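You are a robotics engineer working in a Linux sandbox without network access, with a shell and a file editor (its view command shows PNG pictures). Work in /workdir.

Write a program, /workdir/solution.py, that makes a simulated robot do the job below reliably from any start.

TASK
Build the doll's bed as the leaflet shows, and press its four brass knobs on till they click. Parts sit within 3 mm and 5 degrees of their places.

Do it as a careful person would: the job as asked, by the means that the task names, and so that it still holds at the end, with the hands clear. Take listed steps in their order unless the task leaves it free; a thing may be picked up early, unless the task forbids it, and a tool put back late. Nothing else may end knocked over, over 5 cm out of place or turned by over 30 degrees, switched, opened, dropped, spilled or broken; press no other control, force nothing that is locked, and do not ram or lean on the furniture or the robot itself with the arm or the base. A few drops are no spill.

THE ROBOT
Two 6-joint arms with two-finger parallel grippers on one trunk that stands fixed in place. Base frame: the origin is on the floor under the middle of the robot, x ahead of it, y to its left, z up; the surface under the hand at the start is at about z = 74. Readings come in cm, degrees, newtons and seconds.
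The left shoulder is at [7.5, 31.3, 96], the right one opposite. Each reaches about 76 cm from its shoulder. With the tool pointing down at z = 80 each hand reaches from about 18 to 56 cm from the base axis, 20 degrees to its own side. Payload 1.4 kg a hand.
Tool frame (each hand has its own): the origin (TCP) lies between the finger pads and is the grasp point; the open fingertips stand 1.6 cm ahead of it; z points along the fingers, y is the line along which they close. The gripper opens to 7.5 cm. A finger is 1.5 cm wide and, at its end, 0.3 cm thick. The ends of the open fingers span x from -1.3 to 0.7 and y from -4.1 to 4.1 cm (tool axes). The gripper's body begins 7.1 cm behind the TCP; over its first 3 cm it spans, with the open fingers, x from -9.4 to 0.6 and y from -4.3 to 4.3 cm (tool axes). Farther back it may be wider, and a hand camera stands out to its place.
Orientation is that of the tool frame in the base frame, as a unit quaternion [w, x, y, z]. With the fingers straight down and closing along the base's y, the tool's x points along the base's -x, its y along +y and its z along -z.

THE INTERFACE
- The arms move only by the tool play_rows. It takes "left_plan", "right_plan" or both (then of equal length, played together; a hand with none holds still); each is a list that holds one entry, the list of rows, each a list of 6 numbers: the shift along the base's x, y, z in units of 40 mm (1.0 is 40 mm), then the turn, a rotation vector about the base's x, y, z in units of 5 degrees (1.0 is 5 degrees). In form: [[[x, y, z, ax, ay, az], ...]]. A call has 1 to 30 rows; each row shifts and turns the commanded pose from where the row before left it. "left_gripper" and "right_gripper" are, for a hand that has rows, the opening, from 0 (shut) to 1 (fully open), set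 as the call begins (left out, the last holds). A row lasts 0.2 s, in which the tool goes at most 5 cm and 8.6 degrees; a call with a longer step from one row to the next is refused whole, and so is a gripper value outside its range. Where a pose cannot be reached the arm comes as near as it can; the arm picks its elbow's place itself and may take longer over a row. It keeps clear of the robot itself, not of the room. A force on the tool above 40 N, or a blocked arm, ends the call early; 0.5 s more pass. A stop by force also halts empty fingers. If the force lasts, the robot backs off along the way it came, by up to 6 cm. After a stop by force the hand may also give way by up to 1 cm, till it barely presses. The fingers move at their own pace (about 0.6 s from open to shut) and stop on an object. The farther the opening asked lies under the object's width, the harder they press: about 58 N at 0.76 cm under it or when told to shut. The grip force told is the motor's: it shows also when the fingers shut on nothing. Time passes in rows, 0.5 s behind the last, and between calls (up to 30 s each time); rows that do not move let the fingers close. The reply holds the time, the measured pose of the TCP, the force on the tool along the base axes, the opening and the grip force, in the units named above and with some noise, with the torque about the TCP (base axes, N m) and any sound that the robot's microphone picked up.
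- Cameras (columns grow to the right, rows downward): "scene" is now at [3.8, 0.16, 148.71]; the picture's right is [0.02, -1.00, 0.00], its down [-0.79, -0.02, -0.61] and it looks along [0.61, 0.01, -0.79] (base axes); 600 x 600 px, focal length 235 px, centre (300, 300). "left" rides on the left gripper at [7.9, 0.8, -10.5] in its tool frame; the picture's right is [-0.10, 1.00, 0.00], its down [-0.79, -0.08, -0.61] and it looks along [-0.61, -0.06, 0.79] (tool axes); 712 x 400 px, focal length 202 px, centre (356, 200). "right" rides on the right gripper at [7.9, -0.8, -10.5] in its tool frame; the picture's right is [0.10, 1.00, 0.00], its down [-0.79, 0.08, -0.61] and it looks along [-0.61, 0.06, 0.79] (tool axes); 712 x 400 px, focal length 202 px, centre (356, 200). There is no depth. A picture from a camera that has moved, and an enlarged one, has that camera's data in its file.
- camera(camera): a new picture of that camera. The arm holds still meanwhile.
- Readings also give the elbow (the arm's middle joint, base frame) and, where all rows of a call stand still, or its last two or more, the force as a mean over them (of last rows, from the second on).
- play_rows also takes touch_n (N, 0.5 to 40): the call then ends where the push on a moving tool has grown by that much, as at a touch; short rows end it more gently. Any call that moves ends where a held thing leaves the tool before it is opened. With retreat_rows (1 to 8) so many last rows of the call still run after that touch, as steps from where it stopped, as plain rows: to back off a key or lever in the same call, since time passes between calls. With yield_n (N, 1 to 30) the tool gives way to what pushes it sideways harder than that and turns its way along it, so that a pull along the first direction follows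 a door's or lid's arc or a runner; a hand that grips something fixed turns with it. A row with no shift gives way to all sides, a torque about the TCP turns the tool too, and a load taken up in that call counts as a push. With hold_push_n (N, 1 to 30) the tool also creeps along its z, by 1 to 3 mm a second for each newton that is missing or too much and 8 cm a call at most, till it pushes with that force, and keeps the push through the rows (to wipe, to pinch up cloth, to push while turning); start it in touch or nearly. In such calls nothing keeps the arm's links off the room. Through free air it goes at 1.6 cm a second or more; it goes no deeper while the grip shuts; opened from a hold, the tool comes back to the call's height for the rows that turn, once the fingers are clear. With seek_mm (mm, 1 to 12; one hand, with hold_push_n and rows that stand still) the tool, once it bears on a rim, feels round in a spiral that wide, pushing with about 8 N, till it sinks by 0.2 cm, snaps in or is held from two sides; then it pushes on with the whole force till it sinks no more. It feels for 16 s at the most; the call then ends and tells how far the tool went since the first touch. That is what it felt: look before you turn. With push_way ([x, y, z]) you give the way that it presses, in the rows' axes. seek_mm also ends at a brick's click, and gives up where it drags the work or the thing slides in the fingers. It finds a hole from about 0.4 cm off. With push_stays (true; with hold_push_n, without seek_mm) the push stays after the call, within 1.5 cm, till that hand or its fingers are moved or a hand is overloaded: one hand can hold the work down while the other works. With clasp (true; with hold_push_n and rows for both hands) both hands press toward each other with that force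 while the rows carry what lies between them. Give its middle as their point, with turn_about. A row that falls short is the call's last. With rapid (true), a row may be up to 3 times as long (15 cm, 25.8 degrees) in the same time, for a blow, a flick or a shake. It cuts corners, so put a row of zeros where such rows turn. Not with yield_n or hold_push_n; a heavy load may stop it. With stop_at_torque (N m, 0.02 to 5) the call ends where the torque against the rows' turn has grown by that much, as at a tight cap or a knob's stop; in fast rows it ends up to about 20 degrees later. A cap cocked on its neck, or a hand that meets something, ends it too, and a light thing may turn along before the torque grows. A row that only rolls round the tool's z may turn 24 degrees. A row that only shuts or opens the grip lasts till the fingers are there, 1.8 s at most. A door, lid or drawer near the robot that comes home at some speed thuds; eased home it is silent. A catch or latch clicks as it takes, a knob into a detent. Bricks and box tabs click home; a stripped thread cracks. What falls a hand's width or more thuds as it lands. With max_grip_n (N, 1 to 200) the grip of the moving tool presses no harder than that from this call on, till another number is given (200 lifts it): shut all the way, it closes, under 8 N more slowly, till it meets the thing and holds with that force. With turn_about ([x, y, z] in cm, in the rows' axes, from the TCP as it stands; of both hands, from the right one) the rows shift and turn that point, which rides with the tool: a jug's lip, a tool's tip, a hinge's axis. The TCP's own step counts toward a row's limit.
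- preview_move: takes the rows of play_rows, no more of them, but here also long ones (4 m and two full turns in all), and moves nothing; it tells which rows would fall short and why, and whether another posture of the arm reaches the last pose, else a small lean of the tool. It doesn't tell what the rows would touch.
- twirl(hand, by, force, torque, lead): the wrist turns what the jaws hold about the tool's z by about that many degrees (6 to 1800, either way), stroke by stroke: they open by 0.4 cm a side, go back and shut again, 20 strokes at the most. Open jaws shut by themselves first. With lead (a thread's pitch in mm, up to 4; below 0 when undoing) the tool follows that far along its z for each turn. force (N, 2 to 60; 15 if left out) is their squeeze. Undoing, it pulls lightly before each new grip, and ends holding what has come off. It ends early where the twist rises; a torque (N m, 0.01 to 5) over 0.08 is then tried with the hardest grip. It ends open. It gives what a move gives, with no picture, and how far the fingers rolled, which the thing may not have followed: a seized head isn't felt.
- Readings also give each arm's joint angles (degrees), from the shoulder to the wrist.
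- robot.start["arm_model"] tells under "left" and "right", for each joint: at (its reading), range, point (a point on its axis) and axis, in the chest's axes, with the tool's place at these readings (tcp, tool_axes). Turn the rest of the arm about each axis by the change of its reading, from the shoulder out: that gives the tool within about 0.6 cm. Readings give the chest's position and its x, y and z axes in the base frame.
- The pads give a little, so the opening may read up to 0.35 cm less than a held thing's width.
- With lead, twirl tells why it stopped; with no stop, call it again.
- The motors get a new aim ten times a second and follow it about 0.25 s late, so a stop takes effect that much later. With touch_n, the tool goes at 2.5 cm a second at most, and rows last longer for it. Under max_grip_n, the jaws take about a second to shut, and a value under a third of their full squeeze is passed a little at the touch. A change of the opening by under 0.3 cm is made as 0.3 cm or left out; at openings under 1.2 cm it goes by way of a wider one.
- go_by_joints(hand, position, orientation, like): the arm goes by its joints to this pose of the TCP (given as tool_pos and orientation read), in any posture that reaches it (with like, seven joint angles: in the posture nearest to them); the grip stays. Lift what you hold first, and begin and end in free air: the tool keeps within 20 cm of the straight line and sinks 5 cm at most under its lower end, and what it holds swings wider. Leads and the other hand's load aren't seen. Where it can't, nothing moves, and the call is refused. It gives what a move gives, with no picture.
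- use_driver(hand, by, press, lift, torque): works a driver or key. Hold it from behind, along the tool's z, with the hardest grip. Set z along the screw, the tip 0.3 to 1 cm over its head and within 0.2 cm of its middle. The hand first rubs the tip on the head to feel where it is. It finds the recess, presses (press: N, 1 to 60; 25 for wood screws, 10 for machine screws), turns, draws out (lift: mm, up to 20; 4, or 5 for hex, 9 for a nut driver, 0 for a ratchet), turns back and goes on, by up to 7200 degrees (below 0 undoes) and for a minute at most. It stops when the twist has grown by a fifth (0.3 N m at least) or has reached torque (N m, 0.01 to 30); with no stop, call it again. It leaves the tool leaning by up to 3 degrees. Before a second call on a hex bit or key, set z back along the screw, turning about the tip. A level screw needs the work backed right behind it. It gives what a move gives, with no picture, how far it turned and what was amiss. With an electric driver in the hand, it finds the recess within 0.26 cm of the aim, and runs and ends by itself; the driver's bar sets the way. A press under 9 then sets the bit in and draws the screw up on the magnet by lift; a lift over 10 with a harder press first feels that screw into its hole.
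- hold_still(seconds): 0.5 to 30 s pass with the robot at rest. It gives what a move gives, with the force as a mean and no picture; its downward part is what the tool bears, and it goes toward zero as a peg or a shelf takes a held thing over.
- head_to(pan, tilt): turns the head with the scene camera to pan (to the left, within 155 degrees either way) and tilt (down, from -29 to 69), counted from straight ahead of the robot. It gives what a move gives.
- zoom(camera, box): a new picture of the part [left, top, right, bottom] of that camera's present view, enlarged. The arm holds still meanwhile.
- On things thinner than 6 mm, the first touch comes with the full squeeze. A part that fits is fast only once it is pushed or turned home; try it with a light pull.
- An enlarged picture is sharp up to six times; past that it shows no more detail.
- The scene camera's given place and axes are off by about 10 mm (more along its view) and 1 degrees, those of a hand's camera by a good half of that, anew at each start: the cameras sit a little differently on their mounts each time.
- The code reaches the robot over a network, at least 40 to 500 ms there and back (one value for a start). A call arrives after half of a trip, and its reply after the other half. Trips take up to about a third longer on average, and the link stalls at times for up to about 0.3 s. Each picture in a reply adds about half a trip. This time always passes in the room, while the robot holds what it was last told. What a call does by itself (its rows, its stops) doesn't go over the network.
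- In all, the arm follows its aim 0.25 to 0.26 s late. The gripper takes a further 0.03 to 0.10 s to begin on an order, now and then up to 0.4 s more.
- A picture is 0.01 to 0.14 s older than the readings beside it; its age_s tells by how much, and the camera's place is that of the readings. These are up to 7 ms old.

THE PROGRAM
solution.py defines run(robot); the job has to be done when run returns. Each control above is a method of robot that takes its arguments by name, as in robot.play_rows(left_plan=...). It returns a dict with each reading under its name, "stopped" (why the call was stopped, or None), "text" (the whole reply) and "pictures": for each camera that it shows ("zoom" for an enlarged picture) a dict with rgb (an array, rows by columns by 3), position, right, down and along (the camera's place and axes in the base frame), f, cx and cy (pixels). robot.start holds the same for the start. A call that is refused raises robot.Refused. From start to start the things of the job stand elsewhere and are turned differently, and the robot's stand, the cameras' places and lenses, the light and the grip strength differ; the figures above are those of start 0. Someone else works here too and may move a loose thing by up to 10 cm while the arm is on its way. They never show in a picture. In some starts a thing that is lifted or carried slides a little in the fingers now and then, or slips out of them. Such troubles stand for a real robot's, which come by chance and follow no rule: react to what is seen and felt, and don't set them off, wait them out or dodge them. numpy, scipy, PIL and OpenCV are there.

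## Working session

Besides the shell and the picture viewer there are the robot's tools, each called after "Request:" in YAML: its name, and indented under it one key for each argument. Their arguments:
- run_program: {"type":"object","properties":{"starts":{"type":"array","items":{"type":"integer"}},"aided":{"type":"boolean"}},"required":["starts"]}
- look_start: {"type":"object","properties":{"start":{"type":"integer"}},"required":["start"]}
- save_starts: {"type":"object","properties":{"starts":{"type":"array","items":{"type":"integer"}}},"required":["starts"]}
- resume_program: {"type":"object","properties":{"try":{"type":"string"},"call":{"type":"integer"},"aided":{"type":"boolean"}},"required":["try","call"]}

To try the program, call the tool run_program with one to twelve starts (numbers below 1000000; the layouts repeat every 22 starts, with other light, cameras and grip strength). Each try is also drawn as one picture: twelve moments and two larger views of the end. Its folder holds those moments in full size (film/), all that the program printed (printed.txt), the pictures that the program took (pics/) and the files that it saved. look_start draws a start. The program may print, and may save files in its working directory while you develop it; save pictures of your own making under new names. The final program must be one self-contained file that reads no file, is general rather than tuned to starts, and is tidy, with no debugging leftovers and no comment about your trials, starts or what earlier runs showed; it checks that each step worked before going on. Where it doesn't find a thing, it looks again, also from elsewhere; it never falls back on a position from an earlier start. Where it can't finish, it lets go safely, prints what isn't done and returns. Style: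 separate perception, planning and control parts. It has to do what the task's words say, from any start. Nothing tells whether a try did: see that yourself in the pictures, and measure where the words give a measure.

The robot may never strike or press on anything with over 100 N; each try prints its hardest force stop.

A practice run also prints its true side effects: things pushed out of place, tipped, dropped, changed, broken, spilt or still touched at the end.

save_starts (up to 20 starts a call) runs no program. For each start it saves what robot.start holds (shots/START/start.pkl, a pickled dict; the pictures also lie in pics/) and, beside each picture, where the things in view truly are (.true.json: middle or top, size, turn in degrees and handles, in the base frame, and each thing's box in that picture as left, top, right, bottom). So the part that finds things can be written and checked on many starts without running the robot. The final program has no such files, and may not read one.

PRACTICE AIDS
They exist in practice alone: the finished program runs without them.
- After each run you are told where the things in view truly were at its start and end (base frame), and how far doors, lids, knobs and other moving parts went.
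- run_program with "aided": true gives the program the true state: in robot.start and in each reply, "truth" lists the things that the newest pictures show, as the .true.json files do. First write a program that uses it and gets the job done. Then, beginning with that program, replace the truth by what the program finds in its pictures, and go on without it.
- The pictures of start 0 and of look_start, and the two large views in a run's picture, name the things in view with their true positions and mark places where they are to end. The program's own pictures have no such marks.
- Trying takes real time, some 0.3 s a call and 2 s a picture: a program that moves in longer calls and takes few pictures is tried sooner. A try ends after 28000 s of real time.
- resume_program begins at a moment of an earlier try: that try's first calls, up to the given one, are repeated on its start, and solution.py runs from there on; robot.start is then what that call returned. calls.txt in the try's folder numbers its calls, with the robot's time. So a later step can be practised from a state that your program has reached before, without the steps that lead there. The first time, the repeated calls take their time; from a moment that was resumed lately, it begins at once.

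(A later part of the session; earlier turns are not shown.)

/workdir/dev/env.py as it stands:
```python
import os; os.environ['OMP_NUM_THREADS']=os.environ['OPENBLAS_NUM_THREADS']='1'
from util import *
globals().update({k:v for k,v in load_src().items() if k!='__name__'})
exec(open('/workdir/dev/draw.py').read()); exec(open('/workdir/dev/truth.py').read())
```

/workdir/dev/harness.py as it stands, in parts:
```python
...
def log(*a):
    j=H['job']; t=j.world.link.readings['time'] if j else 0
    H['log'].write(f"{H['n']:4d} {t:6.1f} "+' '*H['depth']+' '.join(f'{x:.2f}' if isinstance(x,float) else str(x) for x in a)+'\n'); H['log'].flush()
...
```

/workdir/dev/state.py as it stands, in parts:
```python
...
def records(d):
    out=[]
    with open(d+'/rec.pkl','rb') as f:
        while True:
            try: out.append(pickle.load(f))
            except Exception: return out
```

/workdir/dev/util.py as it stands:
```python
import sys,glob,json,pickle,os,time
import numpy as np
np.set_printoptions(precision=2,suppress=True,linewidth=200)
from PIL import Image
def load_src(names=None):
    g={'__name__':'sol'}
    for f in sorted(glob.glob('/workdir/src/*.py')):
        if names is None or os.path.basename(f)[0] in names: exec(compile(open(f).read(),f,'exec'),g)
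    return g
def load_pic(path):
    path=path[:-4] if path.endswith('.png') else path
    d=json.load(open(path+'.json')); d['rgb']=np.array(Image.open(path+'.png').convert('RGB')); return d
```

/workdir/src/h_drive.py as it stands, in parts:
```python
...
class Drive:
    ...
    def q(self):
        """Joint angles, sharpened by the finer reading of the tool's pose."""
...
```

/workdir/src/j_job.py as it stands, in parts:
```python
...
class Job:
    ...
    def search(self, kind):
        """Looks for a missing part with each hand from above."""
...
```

View /tmp/l.png

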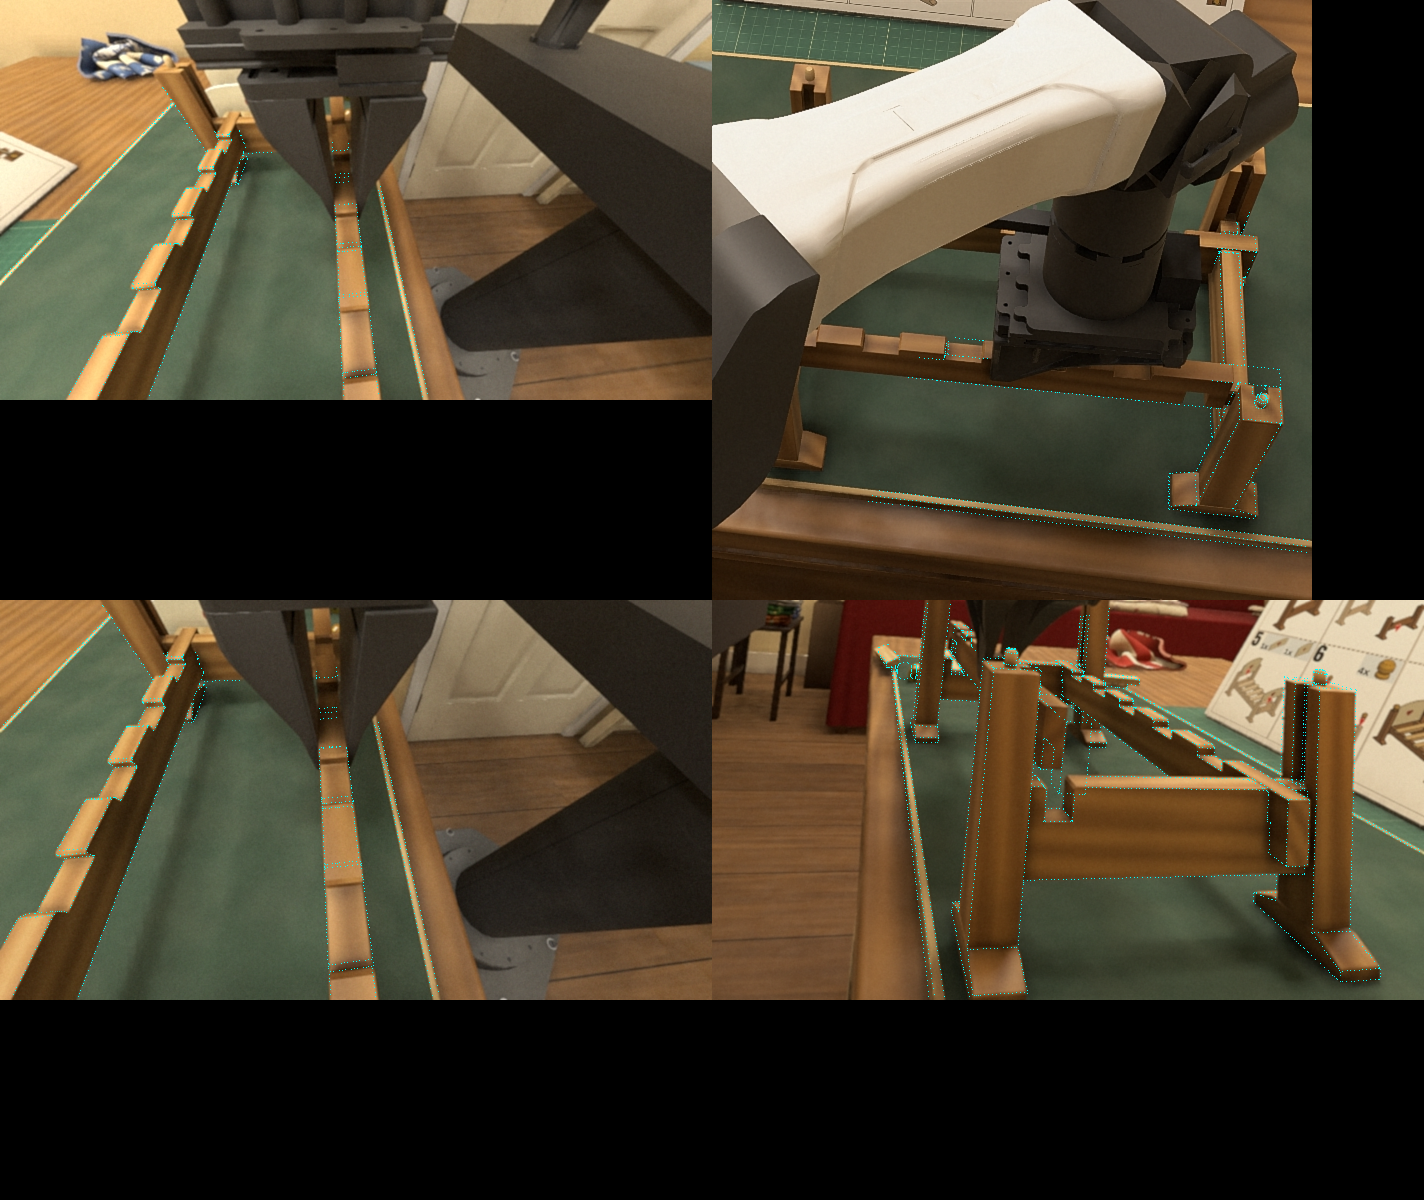

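```bash
cd /workdir; awk '$1>=664 && $1<=745' runs/025_start61/log.txt | cut -c1-230 | sed 's/ | T(.*//; s/  */ /g'
```

```text
 664 863.3 FIT#114 v4 q0.87 | bed 0.05,0.1 | slat 0.09,0.4 q0.95/278 (46.04,-1.25,81.16 y-0.6 t0.3) | tool 0.14,0.2 | tool 0.06,0.1
 664 863.3 CONFIRM True slat 3 (46.04,-1.25,81.16 y-0.6 t0.3) slot (45.93,-1.24,81.14 y-0.7 t0.0) T[46.1, -2.3, 82.0] y179.0 t0 d[ 0.06 -1.05 0.09]
 664 863.3 ---- fill tall panel
 664 863.3 MOVE tall panel (53.57,-34.54,75.50 y-0.5 t0.0) -> tall panel (46.04,12.29,82.35 y-0.6 t0.0) right cost 2.1 rough False lean 62
 665 871.4 mv l 18 d [ 49.38 -72.11 2.67 44.07 27.23 38.67] e [ 0.33 -0.72 0.51 -0.09 0.27 -0.03]
 666 872.3 anchor l [-0.22 -0.02 -0.04 0. -0.16 -0.08]
 667 876.7 mv r 16 d [ -6.93 -24.65 67.12 -75.12 38.81 66.88] e [ 0.08 -0.03 -0.32 0.29 -0.02 -0.12]
 668 876.7 FIT#115 v1 q0.83 | tool 0.40,0.7 0.1s
 668 876.7 inspect True tall panel (53.94,-35.05,75.50 y1.2 t0.0) moved 0.63,2 T[53.5, -36.0, 81.0] y-90.0 t0 d[-0.44 -0.95 -0.05]
 668 876.7 room 3.40 1.40
 669 879.9 mv r 7 d [ -1.92 10.25 2.41 -12.36 -2.67 -1.28] e [-0.04 0.3 0.05 -0.01 -0.1 -0.28]
 669 879.9 steer [-1.3 0. -0.2 -0.3 0.1 -0. -1.3 0. -0.3]
 670 881.2 mv r 1 d [ 0. -0.32 0. 0. 0. 0.2 ] e [ 0. 0.1 -0.01 -0. -0.02 -0. ]
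 670 881.2 steered 1 [-0.4 -0.1 -0. -0.1 0. -0. -0.4 -0.1 -0. ]
 671 882.3 grip 0.00 -> 0.54
 672 884.5 mv r 5 d [-0.03 -9.27 -3.67 12.63 0.04 0.04] e [-0.16 0.11 0.1 0.44 0.04 0.14]
 673 890.6 mv r 22 d [ 69.12 30.73 -88.24 75.37 58.14 44.21] e [ 0.06 0.94 -1.42 1.35 -0.39 0.29]
 673 890.6 lookout [21.78 32.55 64.01 63.91 55.5 67.74]
 674 894.4 mv l 13 d [ 16.58 68.32 -21.39 -10.97 55.41 67.81] e [-0.12 -0.43 0.6 -0.91 -0.4 -0.34]
 675 894.4 FIT#116 v1 q0.68 | tool 0.46,1.2 0.2s
 679 894.4 FIT#117 v4 q0.81 | bed 0.06,0.1 | tall panel 0.34,1.3 q0.66/363 (45.79,12.43,95.31 y0.9 t1.0) | tool 0.28,0.3 | tool 0.40,1.3
 679 894.4 study off [-0.21 0.56 3.88 -0.2 0.18 3.81] T[46.0, 11.8, 100.7] y-91.0 t1 d[ 0.23 -0.72 -0.15] T[46.3, 11.3, 83.5] y-91.0 t0 d[ 0.31 -0.76 -0.03]
 680 898.8 mv r 3 d [-0.49 -2.58 10.86 -7.73 0.04 1.55] e [ 0.03 0.18 0.45 0.25 -0.01 -0.56]
 684 898.8 FIT#118 v4 q0.81 | bed 0.16,0.0 | tall panel 0.23,1.0 q0.73/410 (45.80,11.68,91.76 y-0.8 t1.8) | tool 0.15,0.1 | tool 0.24,0.3
 684 898.8 study off [-0.18 -0.37 0.16 -0.18 -0.17 0.45] T[46.1, 11.1, 97.3] y-92.0 t2 d[ 0.19 -0.72 -0.01] T[46.3, 11.3, 83.5] y-91.0 t0 d[ 0.31 -0.65 -0.03]
 684 898.8 steer [ 1.9 9.5 4.1 -0. 0. 0.1 2. 5.2 2.5]
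 685 902.0 mv r 1 d [ 0. -0.38 0. -1.13 0. -0.83] e [-0.01 0.3 -0.02 0.11 0.03 0.04]
 686 903.3 mv r 1 d [ 0. -0.35 0. 0. -0.27 -0.18] e [-0.01 0.21 0.09 -0.08 -0.06 -0.06]
 686 903.3 steered 2 [ 0. -0.4 1.9 -0. -1. 0. 0.1 -0.2 0.9]
 686 903.3 steer [ 0. -0.4 -0.9 -0. -1. -0. 0.1 -0.2 -1.9]
 687 904.6 mv r 1 d [0. 0.26 0. 0. 0.04 0. ] e [ 0.01 -0.2 -0.01 0. -0.04 0.01]
 688 906.0 mv r 1 d [0. 0.21 0. 0. 0.07 0. ] e [0.04 0.1 0.02 0.01 0.06 0. ]
 689 907.3 mv r 1 d [ 0. -0.1 0. 0. 0. 0. ] e [-0.08 0.08 -0.01 0. -0.01 0.02]
 690 908.6 mv r 1 d [ 0. -0.11 0. 0. -0.15 0.04] e [-0.01 -0.24 0.01 -0. -0.25 -0.05]
 691 909.9 mv r 1 d [-0.11 0.19 0. 0. 0. 0.04] e [ 0.03 -0.16 -0.01 0.06 -0.01 0.07]
 692 911.3 mv r 1 d [0. 0.16 0. 0. 0.06 0. ] e [ 0.03 0.66 -0.02 0.02 0.03 -0.07]
 693 912.6 mv r 1 d [ 0. -0.64 0. 0. 0. 0. ] e [ 0.01 0.39 0.02 0. -0.01 0.04]
 694 913.9 mv r 1 d [ 0. -0.39 0. 0. 0.08 0.1 ] e [-0.01 -0.4 -0.01 -0.01 -0.07 -0.07]
 694 913.9 steered 8 [ 0.1 -0.5 -1.6 -0. -0.9 -0. 0.2 -0.3 -2.7]
 698 913.9 FIT#119 v4 q0.83 | bed 0.14,0.1 | tall panel 0.19,2.2 q0.76/407 (45.88,11.97,92.28 y-1.6 t2.4) | tool 0.06,0.1 | tool 0.13,0.2
 698 913.9 study off [-0.11 -0.25 0.64 -0.1 0.18 1. ] T[46.2, 11.5, 97.9] y-91.0 t1 d[ 0.18 -0.66 0.08] T[46.3, 11.3, 83.5] y-91.0 t0 d[ 0.31 -0.71 -0.03]
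 698 913.9 steer [ 1.3 7.2 -1.3 -0. -1.3 -0. 1.4 -2.8 -3.3]
 699 917.4 mv r 1 d [-0.11 -0.23 1.49 -2.14 -0.72 -2.2 ] e [ 0.04 0.12 -0.15 0.58 -0.27 0.22]
 700 918.8 mv r 1 d [-0.12 -0.21 0. 0. 0. 0.5 ] e [ 0.04 0.19 -0.04 0.07 -0.12 0.08]
 701 920.1 mv r 1 d [-0.1 -0.2 0. 0. 0. 0. ] e [-0.11 -0.09 0.17 -0.14 0.04 -0.03]
 702 921.4 mv r 1 d [ 0. -0.05 0. 0. -0.32 0. ] e [-0.04 -0.32 0.15 0.03 -0.23 0.01]
 703 922.8 mv r 1 d [ 0. -0.47 1.56 -1.68 0.22 -0.42] e [ 0.05 0.43 -0.36 0.53 -0.07 0.14]
 703 922.8 steered 5 [ 0.9 0.7 3. -0. -1.3 0. 1. 0.6 0.1]
 707 922.8 FIT#120 v4 q0.81 | bed 0.12,0.0 | tall panel 0.18,2.6 q0.64/425 (45.98,12.10,91.55 y2.2 t2.5) | tool 0.01,0.1 | tool 0.07,0.1
 707 922.8 study off [-0.02 0.41 -0.04 -0.01 -0.24 0.22] T[46.3, 11.5, 97.1] y-89.0 t2 d[ 0.23 -0.83 0.01] T[46.3, 11.3, 83.5] y-91.0 t0 d[ 0.3 -0.72 -0.03]
 708 926.5 mv r 2 d [ 0.06 1.07 -6.56 5.55 0.03 -0.1 ] e [ 0.02 -0.44 0.26 -0.07 -0.06 -0.22]
 712 926.5 FIT#121 v4 q0.82 | bed 0.12,0.1 | tall panel 0.14,1.2 q0.76/366 (45.93,12.03,93.95 y1.8 t1.5) | tool 0.05,0.1 | tool 0.13,0.1
 713 929.5 anchor r [ 0.02 -0.04 0.06 -0.03 0.01 -0.06]
 717 929.5 FIT#122 v4 q0.82 | bed 0.13,0.1 | tall panel 0.03,0.8 q0.76/374 (45.92,12.07,93.94 y1.6 t1.0) | tool 0.02,0.0 | tool 0.04,0.1
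 717 929.5 study off [-0.06 0.27 2.36 -0.05 -0.23 2.59] T[46.3, 11.4, 99.5] y-89.0 t2 d[ 0.3 -0.72 0.01] T[46.3, 11.3, 83.5] y-91.0 t0 d[ 0.33 -0.75 -0.03]
 718 933.0 mv r 2 d [ 0.44 -0.32 4.34 -3.36 1.85 1.99] e [ 0.05 0.22 0.27 0.58 -0.22 -0.64]
 722 933.0 FIT#123 v4 q0.83 | bed 0.06,0.1 | tall panel 0.06,0.7 q0.75/411 (45.59,11.73,91.90 y0.4 t2.3) | tool 0.03,0.0 | tool 0.18,0.3
 722 933.0 study off [-0.4 -0.24 0.27 -0.39 -0.38 0.62] T[46.0, 11.2, 97.5] y-90.0 t3 d[ 0.29 -0.71 0.05] T[46.3, 11.3, 83.5] y-91.0 t0 d[ 0.32 -0.73 -0.03]
 722 933.0 steer [ 4.1 6.4 3.5 0. -0.2 0.1 4.2 10.6 1.6]
 723 936.5 mv r 1 d [ 0. 0. 0. -1.21 0.65 0.33] e [-0.05 0.03 -0.08 0.43 -0.13 0.1 ]
 724 937.9 mv r 1 d [ 0. -0.2 0. 0. 0. 0.54] e [ 0.02 0.04 0.1 -0.03 0.01 -0.25]
 724 937.9 steered 2 [ 0.8 2.3 0.9 -0. -0.6 0. 0.9 1.3 0.1]
 724 937.9 steer [ 0.8 2.3 -1.9 -0. -0.6 -0. 0.9 1.3 -2.6]
 725 939.2 mv r 1 d [ 0. 0.46 0. -0.19 0. 0. ] e [-0.11 -0.33 -0.04 -0.3 0. -0.1 ]
 726 940.5 mv r 1 d [ 0. 0.32 0. 0.29 -0.24 0. ] e [-0.03 0.14 0.02 0.39 -0.16 -0.01]
 727 941.9 mv r 1 d [ 0. -0.19 0. -0.35 0. 0. ] e [ 0. 0.15 -0.01 -0.15 -0.01 0.04]
 728 943.2 mv r 1 d [ 0. -0.07 0. 0. 0.21 0. ] e [ 0.04 0.09 -0.06 0.03 -0.18 -0.04]
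 729 944.6 mv r 1 d [0. 0. 0. 0. 0.26 0. ] e [ 0.06 0.03 -0.02 -0.02 0.03 0.01]
 730 945.9 mv r 1 d [ 0. 0. 0. 0. 0. -0.25] e [ 0.01 -0.01 -0. -0. -0.02 0.05]
 730 945.9 steered 6 [-0.1 -0.8 0.6 -0. -0.9 0. 0. -0.5 -0.3]
 734 945.9 FIT#124 v4 q0.85 | bed 0.14,0.1 | tall panel 0.07,1.1 q0.86/413 (46.01,12.06,91.83 y-1.1 t1.6) | tool 0.03,0.0 | tool 0.03,0.1
 734 945.9 study off [ 0.03 -0.12 0.32 0.04 0.15 0.42] T[46.3, 11.5, 97.4] y-91.0 t2 d[ 0.25 -0.71 0.02] T[46.3, 11.3, 83.5] y-91.0 t0 d[ 0.33 -0.74 -0.03]
 734 945.9 steer [-0.2 3.6 0.5 -0. -1. 0. -0.2 -3. -0.1]
 735 949.3 mv r 1 d [-0.34 -0.27 0. 0. -1.23 -0.78] e [ 0.04 0.26 -0.02 -0.02 -0.13 0.17]
 736 950.6 mv r 1 d [-0.15 -0.27 0. 0. 0. 0. ] e [ 0.01 0.05 0.03 -0.05 -0.02 -0. ]
 737 952.0 mv r 1 d [ 0. -0.06 0. 0. 0. -0.19] e [-0.03 -0.01 0.1 -0.02 -0.01 0.01]
 738 953.3 mv r 1 d [ 0. -0.06 0. 0. 0. 0.16] e [-0.05 -0.52 0.49 -0.01 -0. 0.03]
 739 954.6 mv r 1 d [ 0.09 0.25 0. -0.3 0. 0. ] e [-0. -0.16 -0.08 -0.1 0.01 -0.05]
 740 956.0 mv r 1 d [0. 0.25 0. 0. 0.11 0. ] e [-0.04 -0.19 0.09 -0.1 -0.13 -0.03]
 741 957.3 mv r 1 d [ 0. 0.13 0. 0. 0. -0.14] e [-0.06 0.68 -0.03 0.07 0.01 -0.05]
 742 958.7 mv r 1 d [ 0. -0.71 0. 0. -0.2 0.08] e [-0. 0.13 0. -0.01 -0.14 -0.1 ]
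 742 958.7 steered 8 [-0.3 -1.4 1.8 -0. -1. 0. -0.2 -0.2 -0.2]
```

```bash
cd /workdir; awk '$1>=745 && $1<=830' runs/025_start61/log.txt | grep -v " mv " | cut -c1-230 | sed 's/ | T(.*//; s/  */ /g; s/ T\[46.3, 11.3.*//'; python dev/rp.py 025_start61 120
```

```text
 746 958.7 FIT#125 v4 q0.81 | bed 0.09,0.0 | tall panel 0.06,2.2 q0.60/426 (46.01,12.08,91.73 y1.9 t2.6) | tool 0.01,0.0 | tool 0.04,0.0
 746 958.7 study off [ 0.04 0.3 0.14 0.05 -0.23 0.41] T[46.4, 11.5, 97.3] y-90.0 t2 d[ 0.3 -0.82 0.02]
 751 962.5 FIT#126 v4 q0.83 | bed 0.10,0.1 | tall panel 0.13,1.9 q0.79/370 (46.09,12.24,93.83 y1.2 t1.0) | tool 0.03,0.0 | tool 0.06,0.1
 752 965.4 anchor r [ 0.03 -0.01 -0. 0.01 0. 0.01]
 756 965.4 FIT#127 v4 q0.83 | bed 0.09,0.0 | tall panel 0.02,0.2 q0.77/374 (46.08,12.25,93.81 y1.2 t0.9) | tool 0.01,0.0 | tool 0.05,0.0
 756 965.4 study off [ 0.12 0.34 2.25 0.12 -0. 2.44] T[46.4, 11.5, 99.4] y-90.0 t2 d[ 0.26 -0.8 0.04]
 761 969.1 FIT#128 v4 q0.83 | bed 0.05,0.0 | tall panel 0.08,0.5 q0.73/434 (45.61,11.74,91.53 y0.7 t2.4) | tool 0.04,0.0 | tool 0.15,0.2
 761 969.1 study off [-0.36 -0.21 -0.11 -0.35 -0.41 0.25] T[46.0, 11.2, 97.1] y-90.0 t3 d[ 0.26 -0.74 0.03]
 761 969.1 steer [ 3.6 4.9 5.6 0. -0.2 0.1 3.7 10.7 3.6]
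 765 976.5 steered 4 [ 1.5 -3.3 1. -0. -0.6 0. 1.6 -2.1 -0.3]
 765 976.5 steer [ 1.5 -3.3 -1.8 -0. -0.6 -0. 1.6 -2.1 -3.1]
 770 983.4 steered 5 [ 0.7 -1.1 -0.4 -0. -0.7 -0. 0.7 0.1 -1.2]
 774 983.4 FIT#129 v4 q0.82 | bed 0.15,0.2 | tall panel 0.15,2.7 q0.68/408 (46.00,11.92,92.02 y0.4 t3.2) | tool 0.03,0.1 | tool 0.09,0.1
 774 983.4 study off [ 0.05 -0.1 0.5 0.05 -0.22 0.61]
 774 983.4 steer [-0.3 3.4 -0.6 -0. -1.5 -0. -0.3 6.6 -1.2]
 782 996.2 steered 8 [-0.2 1.7 0.6 -0. -1. -0. -0.1 -0.4 -1. ]
 786 996.2 FIT#130 v4 q0.84 | bed 0.13,0.0 | tall panel 0.09,2.6 q0.85/415 (45.96,12.20,91.87 y-1.8 t1.4) | tool 0.02,0.0 | tool 0.06,0.0
 786 996.2 study off [-0.02 -0.16 0.24 -0.01 0.34 0.58]
 791 999.9 FIT#131 v4 q0.84 | bed 0.06,0.1 | tall panel 0.11,0.6 q0.87/365 (45.91,12.07,93.87 y-1.2 t1.4) | tool 0.03,0.1 | tool 0.03,0.1
 791 999.9 SETBACK the tall panel doesn't go in
 791 999.9 ---- take_stock
 794 1012.8 anchor r [-0.07 0.02 0.01 -0. -0.06 0.02]
 797 1012.8 FIT#132 v3 q0.86 | bed 0.13,0.2 | tall panel 0.10,1.4 q0.75/308 (53.16,-34.83,79.13 y1.9 t1.3) | tool 0.27,0.4
 797 1012.8 study off [-0.77 0.34 1.37 -0.77 0.13 1.48] T[52.9, -35.8, 84.7] y-89.0 t1 d[-0.31 -0.86 0.02]
 801 1015.9 FIT#133 v3 q0.85 | bed 0.01,0.0 | tall panel 0.11,1.9 q0.66/306 (53.31,-34.89,78.03 y0.9 t3.1) | tool 0.06,0.1
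 801 1015.9 study off [-0.63 0.14 -0.06 -0.62 0.2 0.71] T[53.2, -35.8, 83.7] y-90.0 t2 d[-0.38 -0.78 0.13]
 801 1015.9 steer [ 6.1 -3.4 5.3 0. 0.2 0.1 9.5 -6.5 1.1]
 804 1021.5 steered 3 [-0.9 1.5 1.5 -0. 0.8 0. 0.9 -0.9 0.1]
 804 1021.5 steer [-0.9 1.5 -1.3 -0. 0.8 -0. 0.9 -0.9 -2.6]
 807 1025.5 steered 3 [-0.4 -0. 0.5 -0. 0.5 0. 0.7 -0.3 -0.3]
 810 1025.5 FIT#134 v3 q0.87 | bed 0.01,0.0 | tall panel 0.16,2.4 q0.83/308 (54.07,-35.18,78.05 y0.7 t1.7) | tool 0.06,0.1
 810 1025.5 study off [ 0.13 -0.2 0.25 0.13 -0.06 0.45] T[53.7, -35.8, 83.7] y-90.0 t1 d[-0.44 -0.77 0.11]
 810 1025.5 steer [-0.5 4.7 0.8 -0. -0.5 0. 0.7 0.7 -0.3]
 811 1028.3 steered 1 [-0.6 -0.2 0.5 -0. -0.7 0. 0.6 -0.7 -0.4]
 814 1028.3 FIT#135 v3 q0.85 | bed 0.02,0.0 | tall panel 0.14,1.9 q0.66/308 (54.07,-34.94,78.10 y1.7 t0.5) | tool 0.03,0.0
 814 1028.3 study off [0.13 0.18 0.41 0.13 0.03 0.4 ] T[53.7, -35.8, 83.7] y-89.0 t0 d[-0.36 -0.81 0.05]
 818 1031.4 FIT#136 v3 q0.85 | bed 0.03,0.0 | tall panel 0.62,2.1 q0.51/283 (53.72,-35.10,79.89 y2.6 t1.3) | tool 0.10,0.2
 818 1031.4 SETBACK the tall panel doesn't go back in its holder
 818 1031.4 ---- take_stock
 822 1034.2 FIT#137 v3 q0.86 | bed 0.02,0.0 | tall panel 0.17,2.0 q0.65/305 (53.73,-34.96,79.46 y0.4 t2.1) | tool 0.08,0.1
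 822 1034.2 study off [-0.21 -0.01 1.51 -0.2 0.19 2.01] T[53.6, -35.9, 85.0] y-90.0 t2 d[-0.31 -0.84 -0. ]
 826 1037.2 FIT#138 v3 q0.85 | bed 0.02,0.0 | tall panel 0.09,0.8 q0.67/302 (53.45,-34.80,78.44 y1.7 t0.5) | tool 0.09,0.2
 826 1037.2 study off [-0.48 0.33 0.68 -0.48 0.18 0.8 ] T[53.3, -35.6, 83.9] y-89.0 t1 d[-0.2 -0.82 -0.09]
 826 1037.2 steer [ 7. -9.1 1.2 0.1 -1.1 0. 8.5 -6. 0.6]
 828 1041.4 steered 2 [ 0.8 0.8 -0. 0. -0.2 0. 0.9 1.2 1.2]
 828 1041.4 steer [ 0.8 0.8 -2.8 0. -0.2 -0. 0.9 1.2 -1.6]
 830 1044.2 steered 2 [ 0. 1. -0.9 -0. -0.1 -0. 0. 0.8 -0. ]
```

View /tmp/l.png

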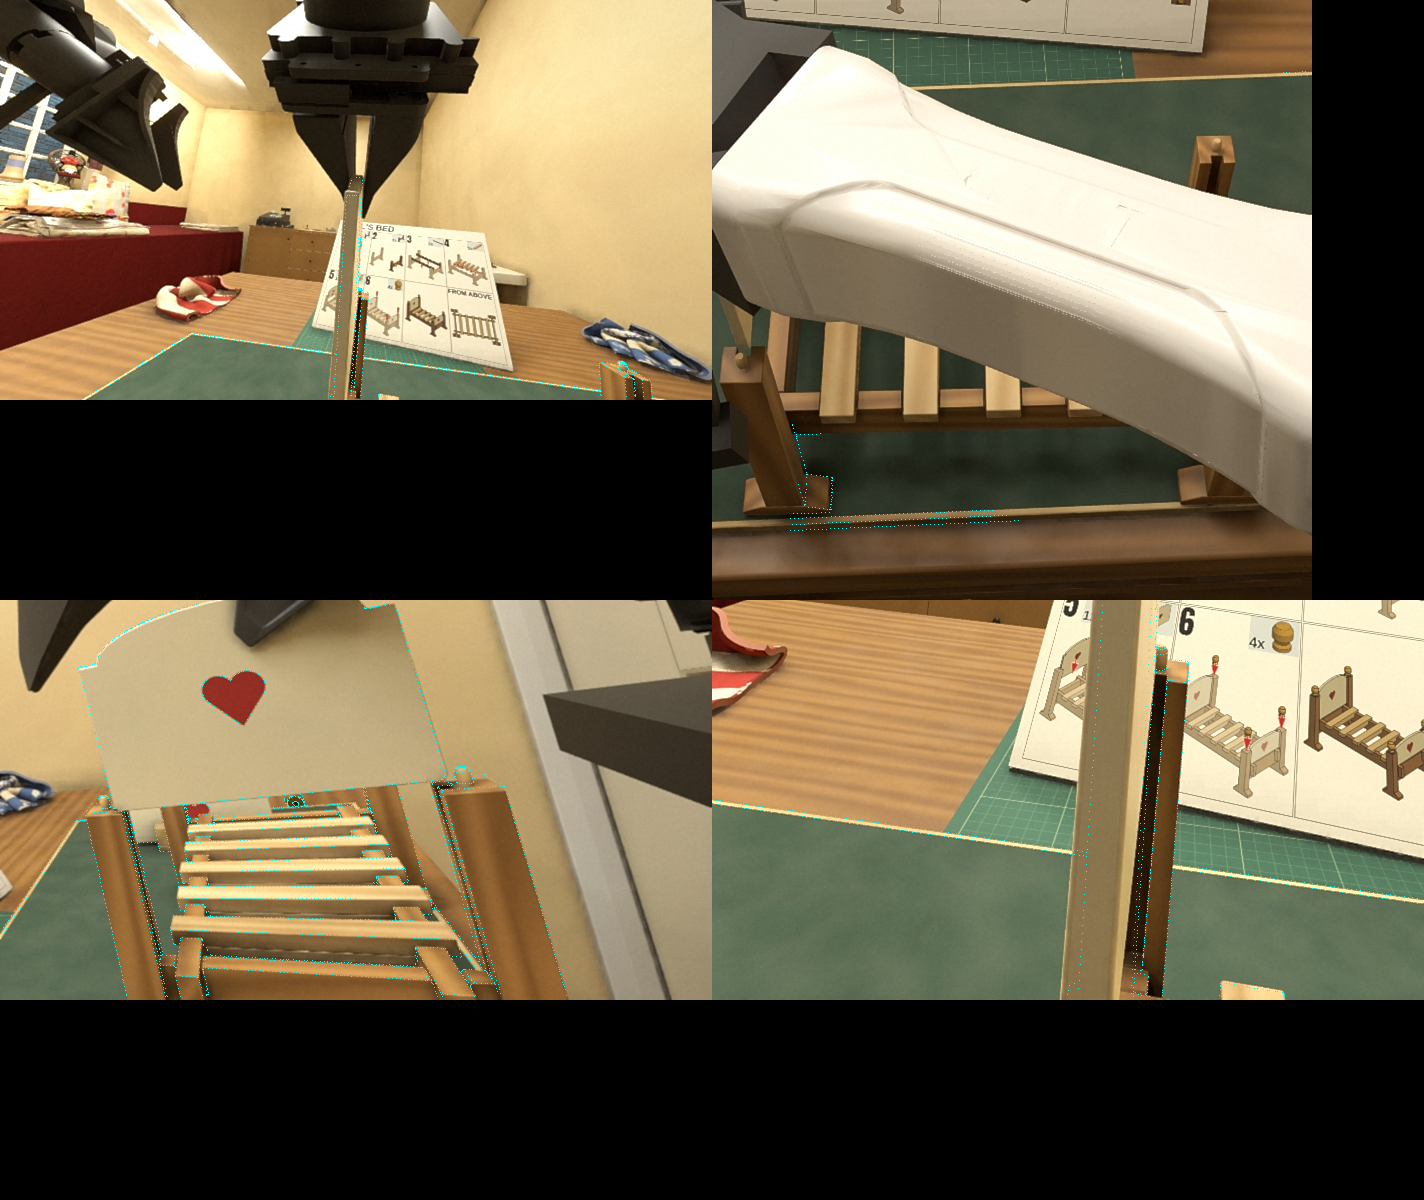

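```bash
cd /workdir; cat > dev/ingrip.py <<'E'
import sys; sys.path.insert(0,'/workdir/dev')
from env import *
import re
exec(open('/workdir/dev/state.py').read())
kind=sys.argv[2]
for d in sorted(glob.glob('/workdir/runs/'+sys.argv[1])):
    Q={}
    for l in open(d+'/log.txt'):
        m=re.search(r'FIT#(\d+) v(\d).*?\| '+kind+r' [\d.]+,[\d.]+ q([\d.]+)/',l)
        if m: Q[int(m[1])]=(int(m[2]),float(m[3]))
    out=[]
    for r in records(d):
        if r['t']=='fit' and r['k'] in Q:
            for a in r['after']['arms']:
                if a['load'] is not None and r['after']['parts'][a['load']]['kind']==kind:
                    p,R=r['after']['parts'][a['load']]['local']; n=R[:,1]*np.sign(R[1,1])
                    off=p@n
                    out.append(f"{np.degrees(n[0]):+.1f},{np.degrees(n[2]):+.1f},{off:+.2f}q{Q[r['k']][1]*100:.0f}")
    print(os.path.basename(d),' '.join(out[:int(sys.argv[3]) if len(sys.argv)>3 else 8]))
E
python dev/ingrip.py '025*' 'tall panel'; python dev/ingrip.py '025_start61' 'tall panel' 40;  python dev/ingrip.py '025*' 'short panel' 6
```

```text
025_start44 -0.4,+0.3,+0.03q92 -0.3,+0.3,+0.05q92 -0.3,+0.3,+0.05q92 -0.3,+0.3,+0.06q90 -0.3,+0.3,+0.06q91 -0.3,+0.3,+0.06q92
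025_start45 +0.5,-0.2,-0.01q92 +0.6,-0.2,-0.01q91 +0.6,-0.2,-0.01q92 +0.6,-0.2,-0.01q91 +0.5,-0.3,-0.02q91
025_start46 -0.7,+0.3,+0.04q93 -0.4,+0.2,+0.06q91 -0.7,+0.2,+0.05q91 -0.7,+0.1,+0.04q92 -0.6,+0.1,+0.05q92
025_start47 -0.4,+0.2,+0.02q90 -0.4,+0.2,+0.03q91 -0.4,+0.2,+0.04q90 -0.5,+0.3,+0.03q88 -0.4,+0.2,+0.04q90
025_start48 -0.2,+0.2,+0.01q90 -0.2,+0.2,+0.02q88 -0.3,+0.3,+0.01q87 -0.2,+0.2,+0.01q88
025_start50 -0.2,+0.4,-0.02q86 +1.0,+0.2,+0.06q74 -0.7,-0.1,-0.12q85 -0.5,+0.9,-0.04q87 -0.6,+0.9,-0.04q86 -0.4,+0.7,-0.03q88 +1.2,+0.3,+0.09q80 -0.6,+1.0,-0.04q83
025_start51 -0.1,+0.1,-0.02q88 -0.0,+0.2,-0.01q87 -0.0,+0.2,-0.01q87 -0.0,+0.1,-0.01q86 +0.0,+0.1,-0.00q85
025_start53 
025_start57 -0.3,+0.2,-0.00q81 -0.1,+0.2,+0.01q85 -0.1,+0.2,+0.01q85 -0.2,+0.2,+0.00q84 -0.1,+0.3,+0.01q85
025_start58 
025_start61 -0.1,-0.7,-0.07q66 -0.5,-0.3,-0.09q73 -0.2,+1.8,+0.04q76 +1.0,-0.3,+0.05q64 -0.2,-0.3,-0.05q76 -1.0,-0.5,-0.14q76 -0.8,-0.4,-0.11q75 -0.7,+0.8,-0.03q86
025_start63 
025_start61 -0.1,-0.7,-0.07q66 -0.5,-0.3,-0.09q73 -0.2,+1.8,+0.04q76 +1.0,-0.3,+0.05q64 -0.2,-0.3,-0.05q76 -1.0,-0.5,-0.14q76 -0.8,-0.4,-0.11q75 -0.7,+0.8,-0.03q86 +1.2,-0.3,+0.04q60 -0.7,-0.4,-0.10q79 -0.8,-0.4,-0.13q77 -0.6,-0.4,-0.11q73 +1.9,+0.5,+0.17q68 -0.7,+0.8,-0.04q85 -0.2,+0.5,+0.01q87 -0.4,-0.6,-0.09q75 -1.5,-0.7,-0.21q66 +0.4,+0.9,+0.05q83 -0.9,-0.4,-0.12q66 +1.1,-0.4,+0.01q51 -0.5,-0.2,-0.08q65 +0.1,-0.3,-0.02q67 +2.0,+1.0,+0.18q51 -0.7,-0.3,-0.11q68 +1.5,-0.3,+0.12q48 +1.6,-0.6,+0.03q40 +1.1,+0.4,+0.09q67 -0.8,-0.3,-0.13q67 -0.9,-0.8,-0.17q67 +1.2,+0.2,+0.12q67 +0.8,+0.1,+0.04q69 +1.8,+0.9,+0.16q55 -0.3,-0.2,-0.07q66 +0.8,-0.3,+0.06q66 +1.2,-0.6,+0.01q41 +1.5,+1.1,+0.14q68 +2.0,+1.0,+0.17q50 -0.5,-0.3,-0.09q64 -0.2,+0.2,+0.02q90 +1.4,-0.7,+0.07q39
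025_start44 -0.3,+0.5,+0.04q89 -0.2,+0.6,+0.03q89 -0.3,+0.4,+0.03q89 -0.4,+0.5,+0.03q89 -0.4,+0.3,+0.03q89
025_start45 +0.6,-0.2,-0.01q81 +0.5,-0.1,-0.02q81 +0.4,-0.3,-0.02q82 +0.3,-0.4,-0.02q80
025_start46 -0.8,+0.2,+0.04q85 -0.6,+0.4,+0.06q86 -0.8,-0.0,+0.03q87 -0.7,+0.3,+0.06q82 -0.7,+0.4,+0.05q84 -0.4,+0.5,+0.08q83
025_start47 -0.7,+0.1,+0.03q79 -0.5,+0.3,+0.04q80 -0.8,+0.1,+0.03q79 -0.5,+0.3,+0.05q79 -0.5,+0.4,+0.04q78
025_start48 -0.1,+0.4,+0.02q85 -0.0,+0.7,+0.02q84 -0.1,+0.4,+0.01q86 -0.1,+0.0,+0.02q86 -0.0,-0.0,+0.02q86
025_start50 -0.3,+0.7,+0.01q83 -0.5,+0.3,-0.01q82 -0.2,+0.6,+0.01q85 -0.2,+0.4,+0.01q84 -0.3,+0.4,+0.00q84 -0.6,-0.0,-0.02q84
025_start51 +0.2,+0.5,-0.01q80 +0.1,+0.2,-0.01q83 +0.0,-0.1,-0.02q82 +0.2,+0.2,-0.01q83 +0.2,+0.4,-0.01q85
025_start53 
025_start57 +0.1,+0.4,+0.01q78 +0.2,+0.4,+0.02q80 +0.0,+0.0,+0.01q82 +0.1,+0.3,+0.01q82 +0.2,+0.4,+0.01q81 +0.2,+0.4,+0.01q81
025_start58 
025_start61 
025_start63 
```

```bash
cd /workdir; cat src/c_fit.py | sed -n 95,302p
```

```text
        before, here, after = slope[:, :-2], slope[:, 1:-1], slope[:, 2:]
        peaks = np.where((here >= before) & (here > after), here, 0)
        fine = 0.5 * (before - after) / np.minimum(before - 2 * here + after, -1e-9)
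        best = np.argsort(-peaks, axis=1)[:, :keep]
        bloom = self.BLOOM * rise[:, 1:-1].mean(2)
        offsets = np.take_along_axis(along[2:-2] + step * (np.clip(fine, -1, 1) + bloom), best, 1)
        peaks = np.take_along_axis(peaks, best, 1) ** 2
        return offsets, peaks / (peaks + 0.05 ** 2)


class Outline:
    """Points on the edges of one body that one view shows."""

    def __init__(self, view, body, others, spacing):
        self.view, self.body = view, body
        solid, pose, eye = body.solid, body.pose, view.camera.pose.p
        sight = pose.inv(eye) - solid.points
        face_a, face_b = (np.sum(sight * n, 1) > 0 for n in (solid.normals_a, solid.normals_b))
        index = np.flatnonzero((face_a ^ face_b) | (solid.sharp & face_a))
        index = index[view.shows(pose(solid.points[index]), 3)]
        self.points, self.tangents, self.lines = (a[index] for a in (solid.points, solid.tangents, solid.lines))
        pixels, normals, length = self.image()
        direction = np.round(np.arctan2(normals[:, 1], normals[:, 0]) / np.pi * 6) % 6
        cell = np.floor(pixels / spacing)
        key = ((cell[:, 0] * 1000 + cell[:, 1]) * 6 + direction) * 64 + self.lines % 64
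        index = np.unique(key, return_index=True)[1]
        index = index[length[index] > 0.2]
        for other in others:
            if len(index):
                into = other.pose.inv
                grow = -0.015 if other is body else other.solid.veil
                index = index[~other.solid.hides((into @ pose)(self.points[index]), into(eye), grow)]
        self.points, self.tangents, self.lines = (a[index] for a in (self.points, self.tangents, self.lines))

    def image(self):
        """Pixels, unit normals in the picture, and foreshortening of the edge points."""
        pose = self.body.pose
        pixels, depth = self.view.project(pose(self.points))
        way = self.view.project(pose(self.points + 0.01 * self.tangents))[0] - pixels
        length = np.linalg.norm(way, axis=1) * depth / (0.01 * self.view.f)
        return pixels, unit(way)[:, ::-1] * (1, -1), length

    def motion(self, free):
        """Pixel motion of each point for a unit step of each unknown."""
        points, camera = self.body.pose(self.points), self.view.camera.pose
        local = camera.inv(points)
        columns = []
        for frame, basis in free.items():
            sign = self.body.rides_on(frame) - self.view.camera.rides_on(frame)
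            axes = np.eye(3) if frame.parent is None else frame.parent.pose.R
            shift, turn = (axes @ basis[:3]).T, (axes @ basis[3:]).T
            columns.append(sign * (shift + cross(turn[None], (points - frame.pose.p)[:, None])))
        move = np.concatenate(columns, 1) @ camera.R
        flat = local[:, None, :2] / local[:, None, 2:]
        return (move[..., :2] - flat * move[..., 2:]) * (self.view.f / local[:, 2, None, None])


def freedom(shift, turn):
    """Independent uncertainties of a pose: cm along, and degrees about, its parent's axes."""
    basis = np.diag(np.r_[np.broadcast_to(shift, 3), np.radians(np.broadcast_to(turn, 3))])
    return basis[:, basis.any(0)]


def on_table(shift, turn):
    return freedom((shift, shift, 0), (0, 0, turn))


class Fit:
    """Moves frames, each within its uncertainty, till the bodies' edges meet the pictures'."""

    POINT_ERROR, LINE_ERROR = 0.6, 0.3  # pixels
    MODEL_ERROR, MISMATCH = 0.02, 0.035

    def __init__(self, views, bodies, free, screens=(), spacing=9):
        self.views, self.bodies, self.free, self.spacing = views, list(bodies), free, spacing
        self.screens = self.bodies + [s for s in screens if s not in self.bodies]
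        self.start = {frame: frame.local for frame in free}
        ends = np.cumsum([basis.shape[1] for basis in free.values()])
        self.slots = {f: slice(e - b.shape[1], e) for (f, b), e in zip(free.items(), ends)}
        self.x = np.zeros(ends[-1])
        self.covariance = np.eye(ends[-1])
        self.support = {}

    def set(self, x):
        self.x = x
        for frame, basis in self.free.items():
            twist, start = basis @ x[self.slots[frame]], self.start[frame]
            frame.local = Pose(start.p + twist[:3], rot_vec(twist[3:]) @ start.R)

    def search_for(self, frame, bodies, views=None):
        """Coarse search for one of the frames alone, by some of the bodies."""
        frame.local = self.start[frame]
        alone = Fit(views or self.views, bodies, {frame: self.free[frame]}, self.screens, self.spacing)
        alone.search(tries=300 * len(alone.x))
        self.x[self.slots[frame]] = alone.x

    def undo(self):
        self.set(np.zeros_like(self.x))

    def outlines(self, spacing):
        centres = np.array([s.pose(s.solid.centre) for s in self.screens])
        radii = np.array([s.solid.radius + s.solid.veil for s in self.screens])
        found = []
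        for view in self.views:
            rays = centres - view.camera.pose.p
            away = np.linalg.norm(rays, axis=1)
            spread = np.where(away > radii, np.arcsin(np.minimum(radii / away, 1)), np.pi)
            frame = unit(view.rays([(0, 0), view.size / 2, view.size]))
            field = np.arccos(frame @ frame[1] - 1e-9).max()
            for i, body in enumerate(self.bodies):
                if np.arccos(unit(rays[i]) @ frame[1] * 0.999999) < field + spread[i]:
                    apart = np.arccos(unit(rays) @ unit(rays[i]) * 0.999999)
                    before = (apart < spread + spread[i]) & (away - radii < away[i] + radii[i])
                    others = view.outside(self.screens[k] for k in np.flatnonzero(before))
                    found.append(Outline(view, body, others, spacing))
        return [outline for outline in found if len(outline.points) > 2]

    def search(self, tries=2500, most=260):
        """Coarse search for the best overlay within the uncertainties; returns its score."""
        random = np.random.default_rng(0)
        outlines = self.outlines(self.spacing)
        if not outlines:
            return 0.0
        sets = []
        for outline in outlines:
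            pixels, normals, _ = outline.image()
            pick = random.permutation(len(pixels))[:max(25, most // len(outlines))]
            angle = np.arctan2(normals[pick, 1], normals[pick, 0])
            bins = np.round(angle / np.pi * View.BINS).astype(int) % View.BINS
            sets.append((outline.view, pixels[pick], bins, outline.motion(self.free)[pick]))
        count = sum(len(pixels) for _, pixels, _, _ in sets)
        spread = sum(np.einsum("nka,nla->kl", m, m) for *_, m in sets) / count
        power, axes = np.linalg.eigh(spread)
        reach = np.sqrt(np.maximum(power, 1e-9))
        blur = max(1.5, reach.max() / 3.5)
        steps = (random.normal(size=(tries, len(reach))) * 1.2 * reach / np.hypot(reach, blur)) @ axes.T
        while True:
            score = -0.004 * np.sum((self.x + steps) ** 2, 1)
            for view, pixels, bins, motion in sets:
                own = np.sqrt(np.mean(np.sum(motion ** 2, (1, 2))) / reach.dot(reach))
                shrink = int(2 ** np.clip(np.round(np.log2(blur * own / 1.3 + 1e-9)), 0, 4))
                maps = view.edge_map(shrink)
                spots = [np.clip((pixels[:, a] + steps @ motion[..., a].T + 0.5) / shrink + 1,
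                                 0, maps.shape[2 - a] - 1).astype(np.int32) for a in (0, 1)]
                score = score + maps[bins, spots[1], spots[0]].sum(1) / count
            order = np.argsort(-score)
            if blur <= 1.5:
                self.set(self.x + steps[order[0]])
                return float(score[order[0]])
            wander = np.minimum(1.0 * blur / reach, 0.8)
            blur = max(1.5, blur / 1.6)
            parents = steps[order[(random.random(tries // 2) ** 2 * tries / 25).astype(int)]]
            steps = np.vstack([steps[order[:20]],
                               parents + (random.normal(size=parents.shape) * wander) @ axes.T])

    def _measure(self, outlines, reach):
        """For all edge points: their motion, the edges near them, their lines, and pixels to the cm."""
        parts, lines = [], 0
        for outline in outlines:
            pixels, normals, _ = outline.image()
            scale = outline.view.f / outline.view.project(outline.body.pose(outline.points))[1]
            own = np.unique(outline.lines, return_inverse=True)[1]
            within = max(reach, 2.5 * np.hypot(0.6, self.MISMATCH * np.median(scale)))
            parts.append((np.einsum("nka,na->nk", outline.motion(self.free), normals),
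                          *outline.view.edges_across(pixels, normals, within), own + lines, scale))
            lines += own.max() + 1
        return [np.concatenate(part) for part in zip(*parts)]

    def _solve(self, rows, offsets, like, lines, scale):
        """The least-squares step and its normal matrix; the points of a line share one error."""
        share = like.sum(1) + 1e-9
        rows = np.c_[rows, np.sum(like * offsets, 1) / share]
        weight = share / self.POINT_ERROR ** 2
        common = np.hypot(self.LINE_ERROR, self.MODEL_ERROR * scale)
        by_line = sparse.csr_matrix((weight * common, (lines, np.arange(len(lines)))))
        sums = by_line @ rows
        normal = rows.T @ (rows * weight[:, None]) - sums.T @ (sums / (1 + by_line @ common)[:, None])
        pull, normal = normal[:-1, -1] - self.x, normal[:-1, :-1] + np.eye(len(self.x))
        return np.linalg.solve(normal, pull), normal

    def refine(self, reaches=(8, 4)):
        """Least squares on the nearest edges; `support` then tells how well each body fits."""
        self.support = {}
        for reach in reaches:
            outlines = self.outlines(self.spacing)
            if not outlines:
                return self
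            rows, offsets, strength, lines, scale = self._measure(outlines, reach)
            step, blur = np.zeros_like(self.x), np.hypot(0.6, self.MISMATCH * scale)[:, None]
            for width in np.geomspace(reach / 2, reach / 8, 6):
                miss = offsets - (rows @ step)[:, None]
                like = strength * np.exp(-0.5 * miss ** 2 / (width ** 2 + blur ** 2))
                like /= like.sum(1, keepdims=True) + 0.25
                step, normal = self._solve(rows, offsets, like, lines, scale)
            self.set(self.x + step)
        self.covariance = np.linalg.inv(normal)
        hits = np.split(like.sum(1) / 0.8, np.cumsum([len(o.points) for o in outlines])[:-1])
        for outline, hit in zip(outlines, hits):
            self.support.setdefault(outline.body, []).extend(hit)
        return self

    def quality(self, body=None):
        """Share of a body's edge points (or of all) that lie on an edge in the pictures."""
        hits = [h for b, own in self.support.items() if body in (None, b) for h in own]
        return float(np.sum(hits) / (len(hits) + 4))

    def seen(self, body):
        return len(self.support.get(body, ()))
```

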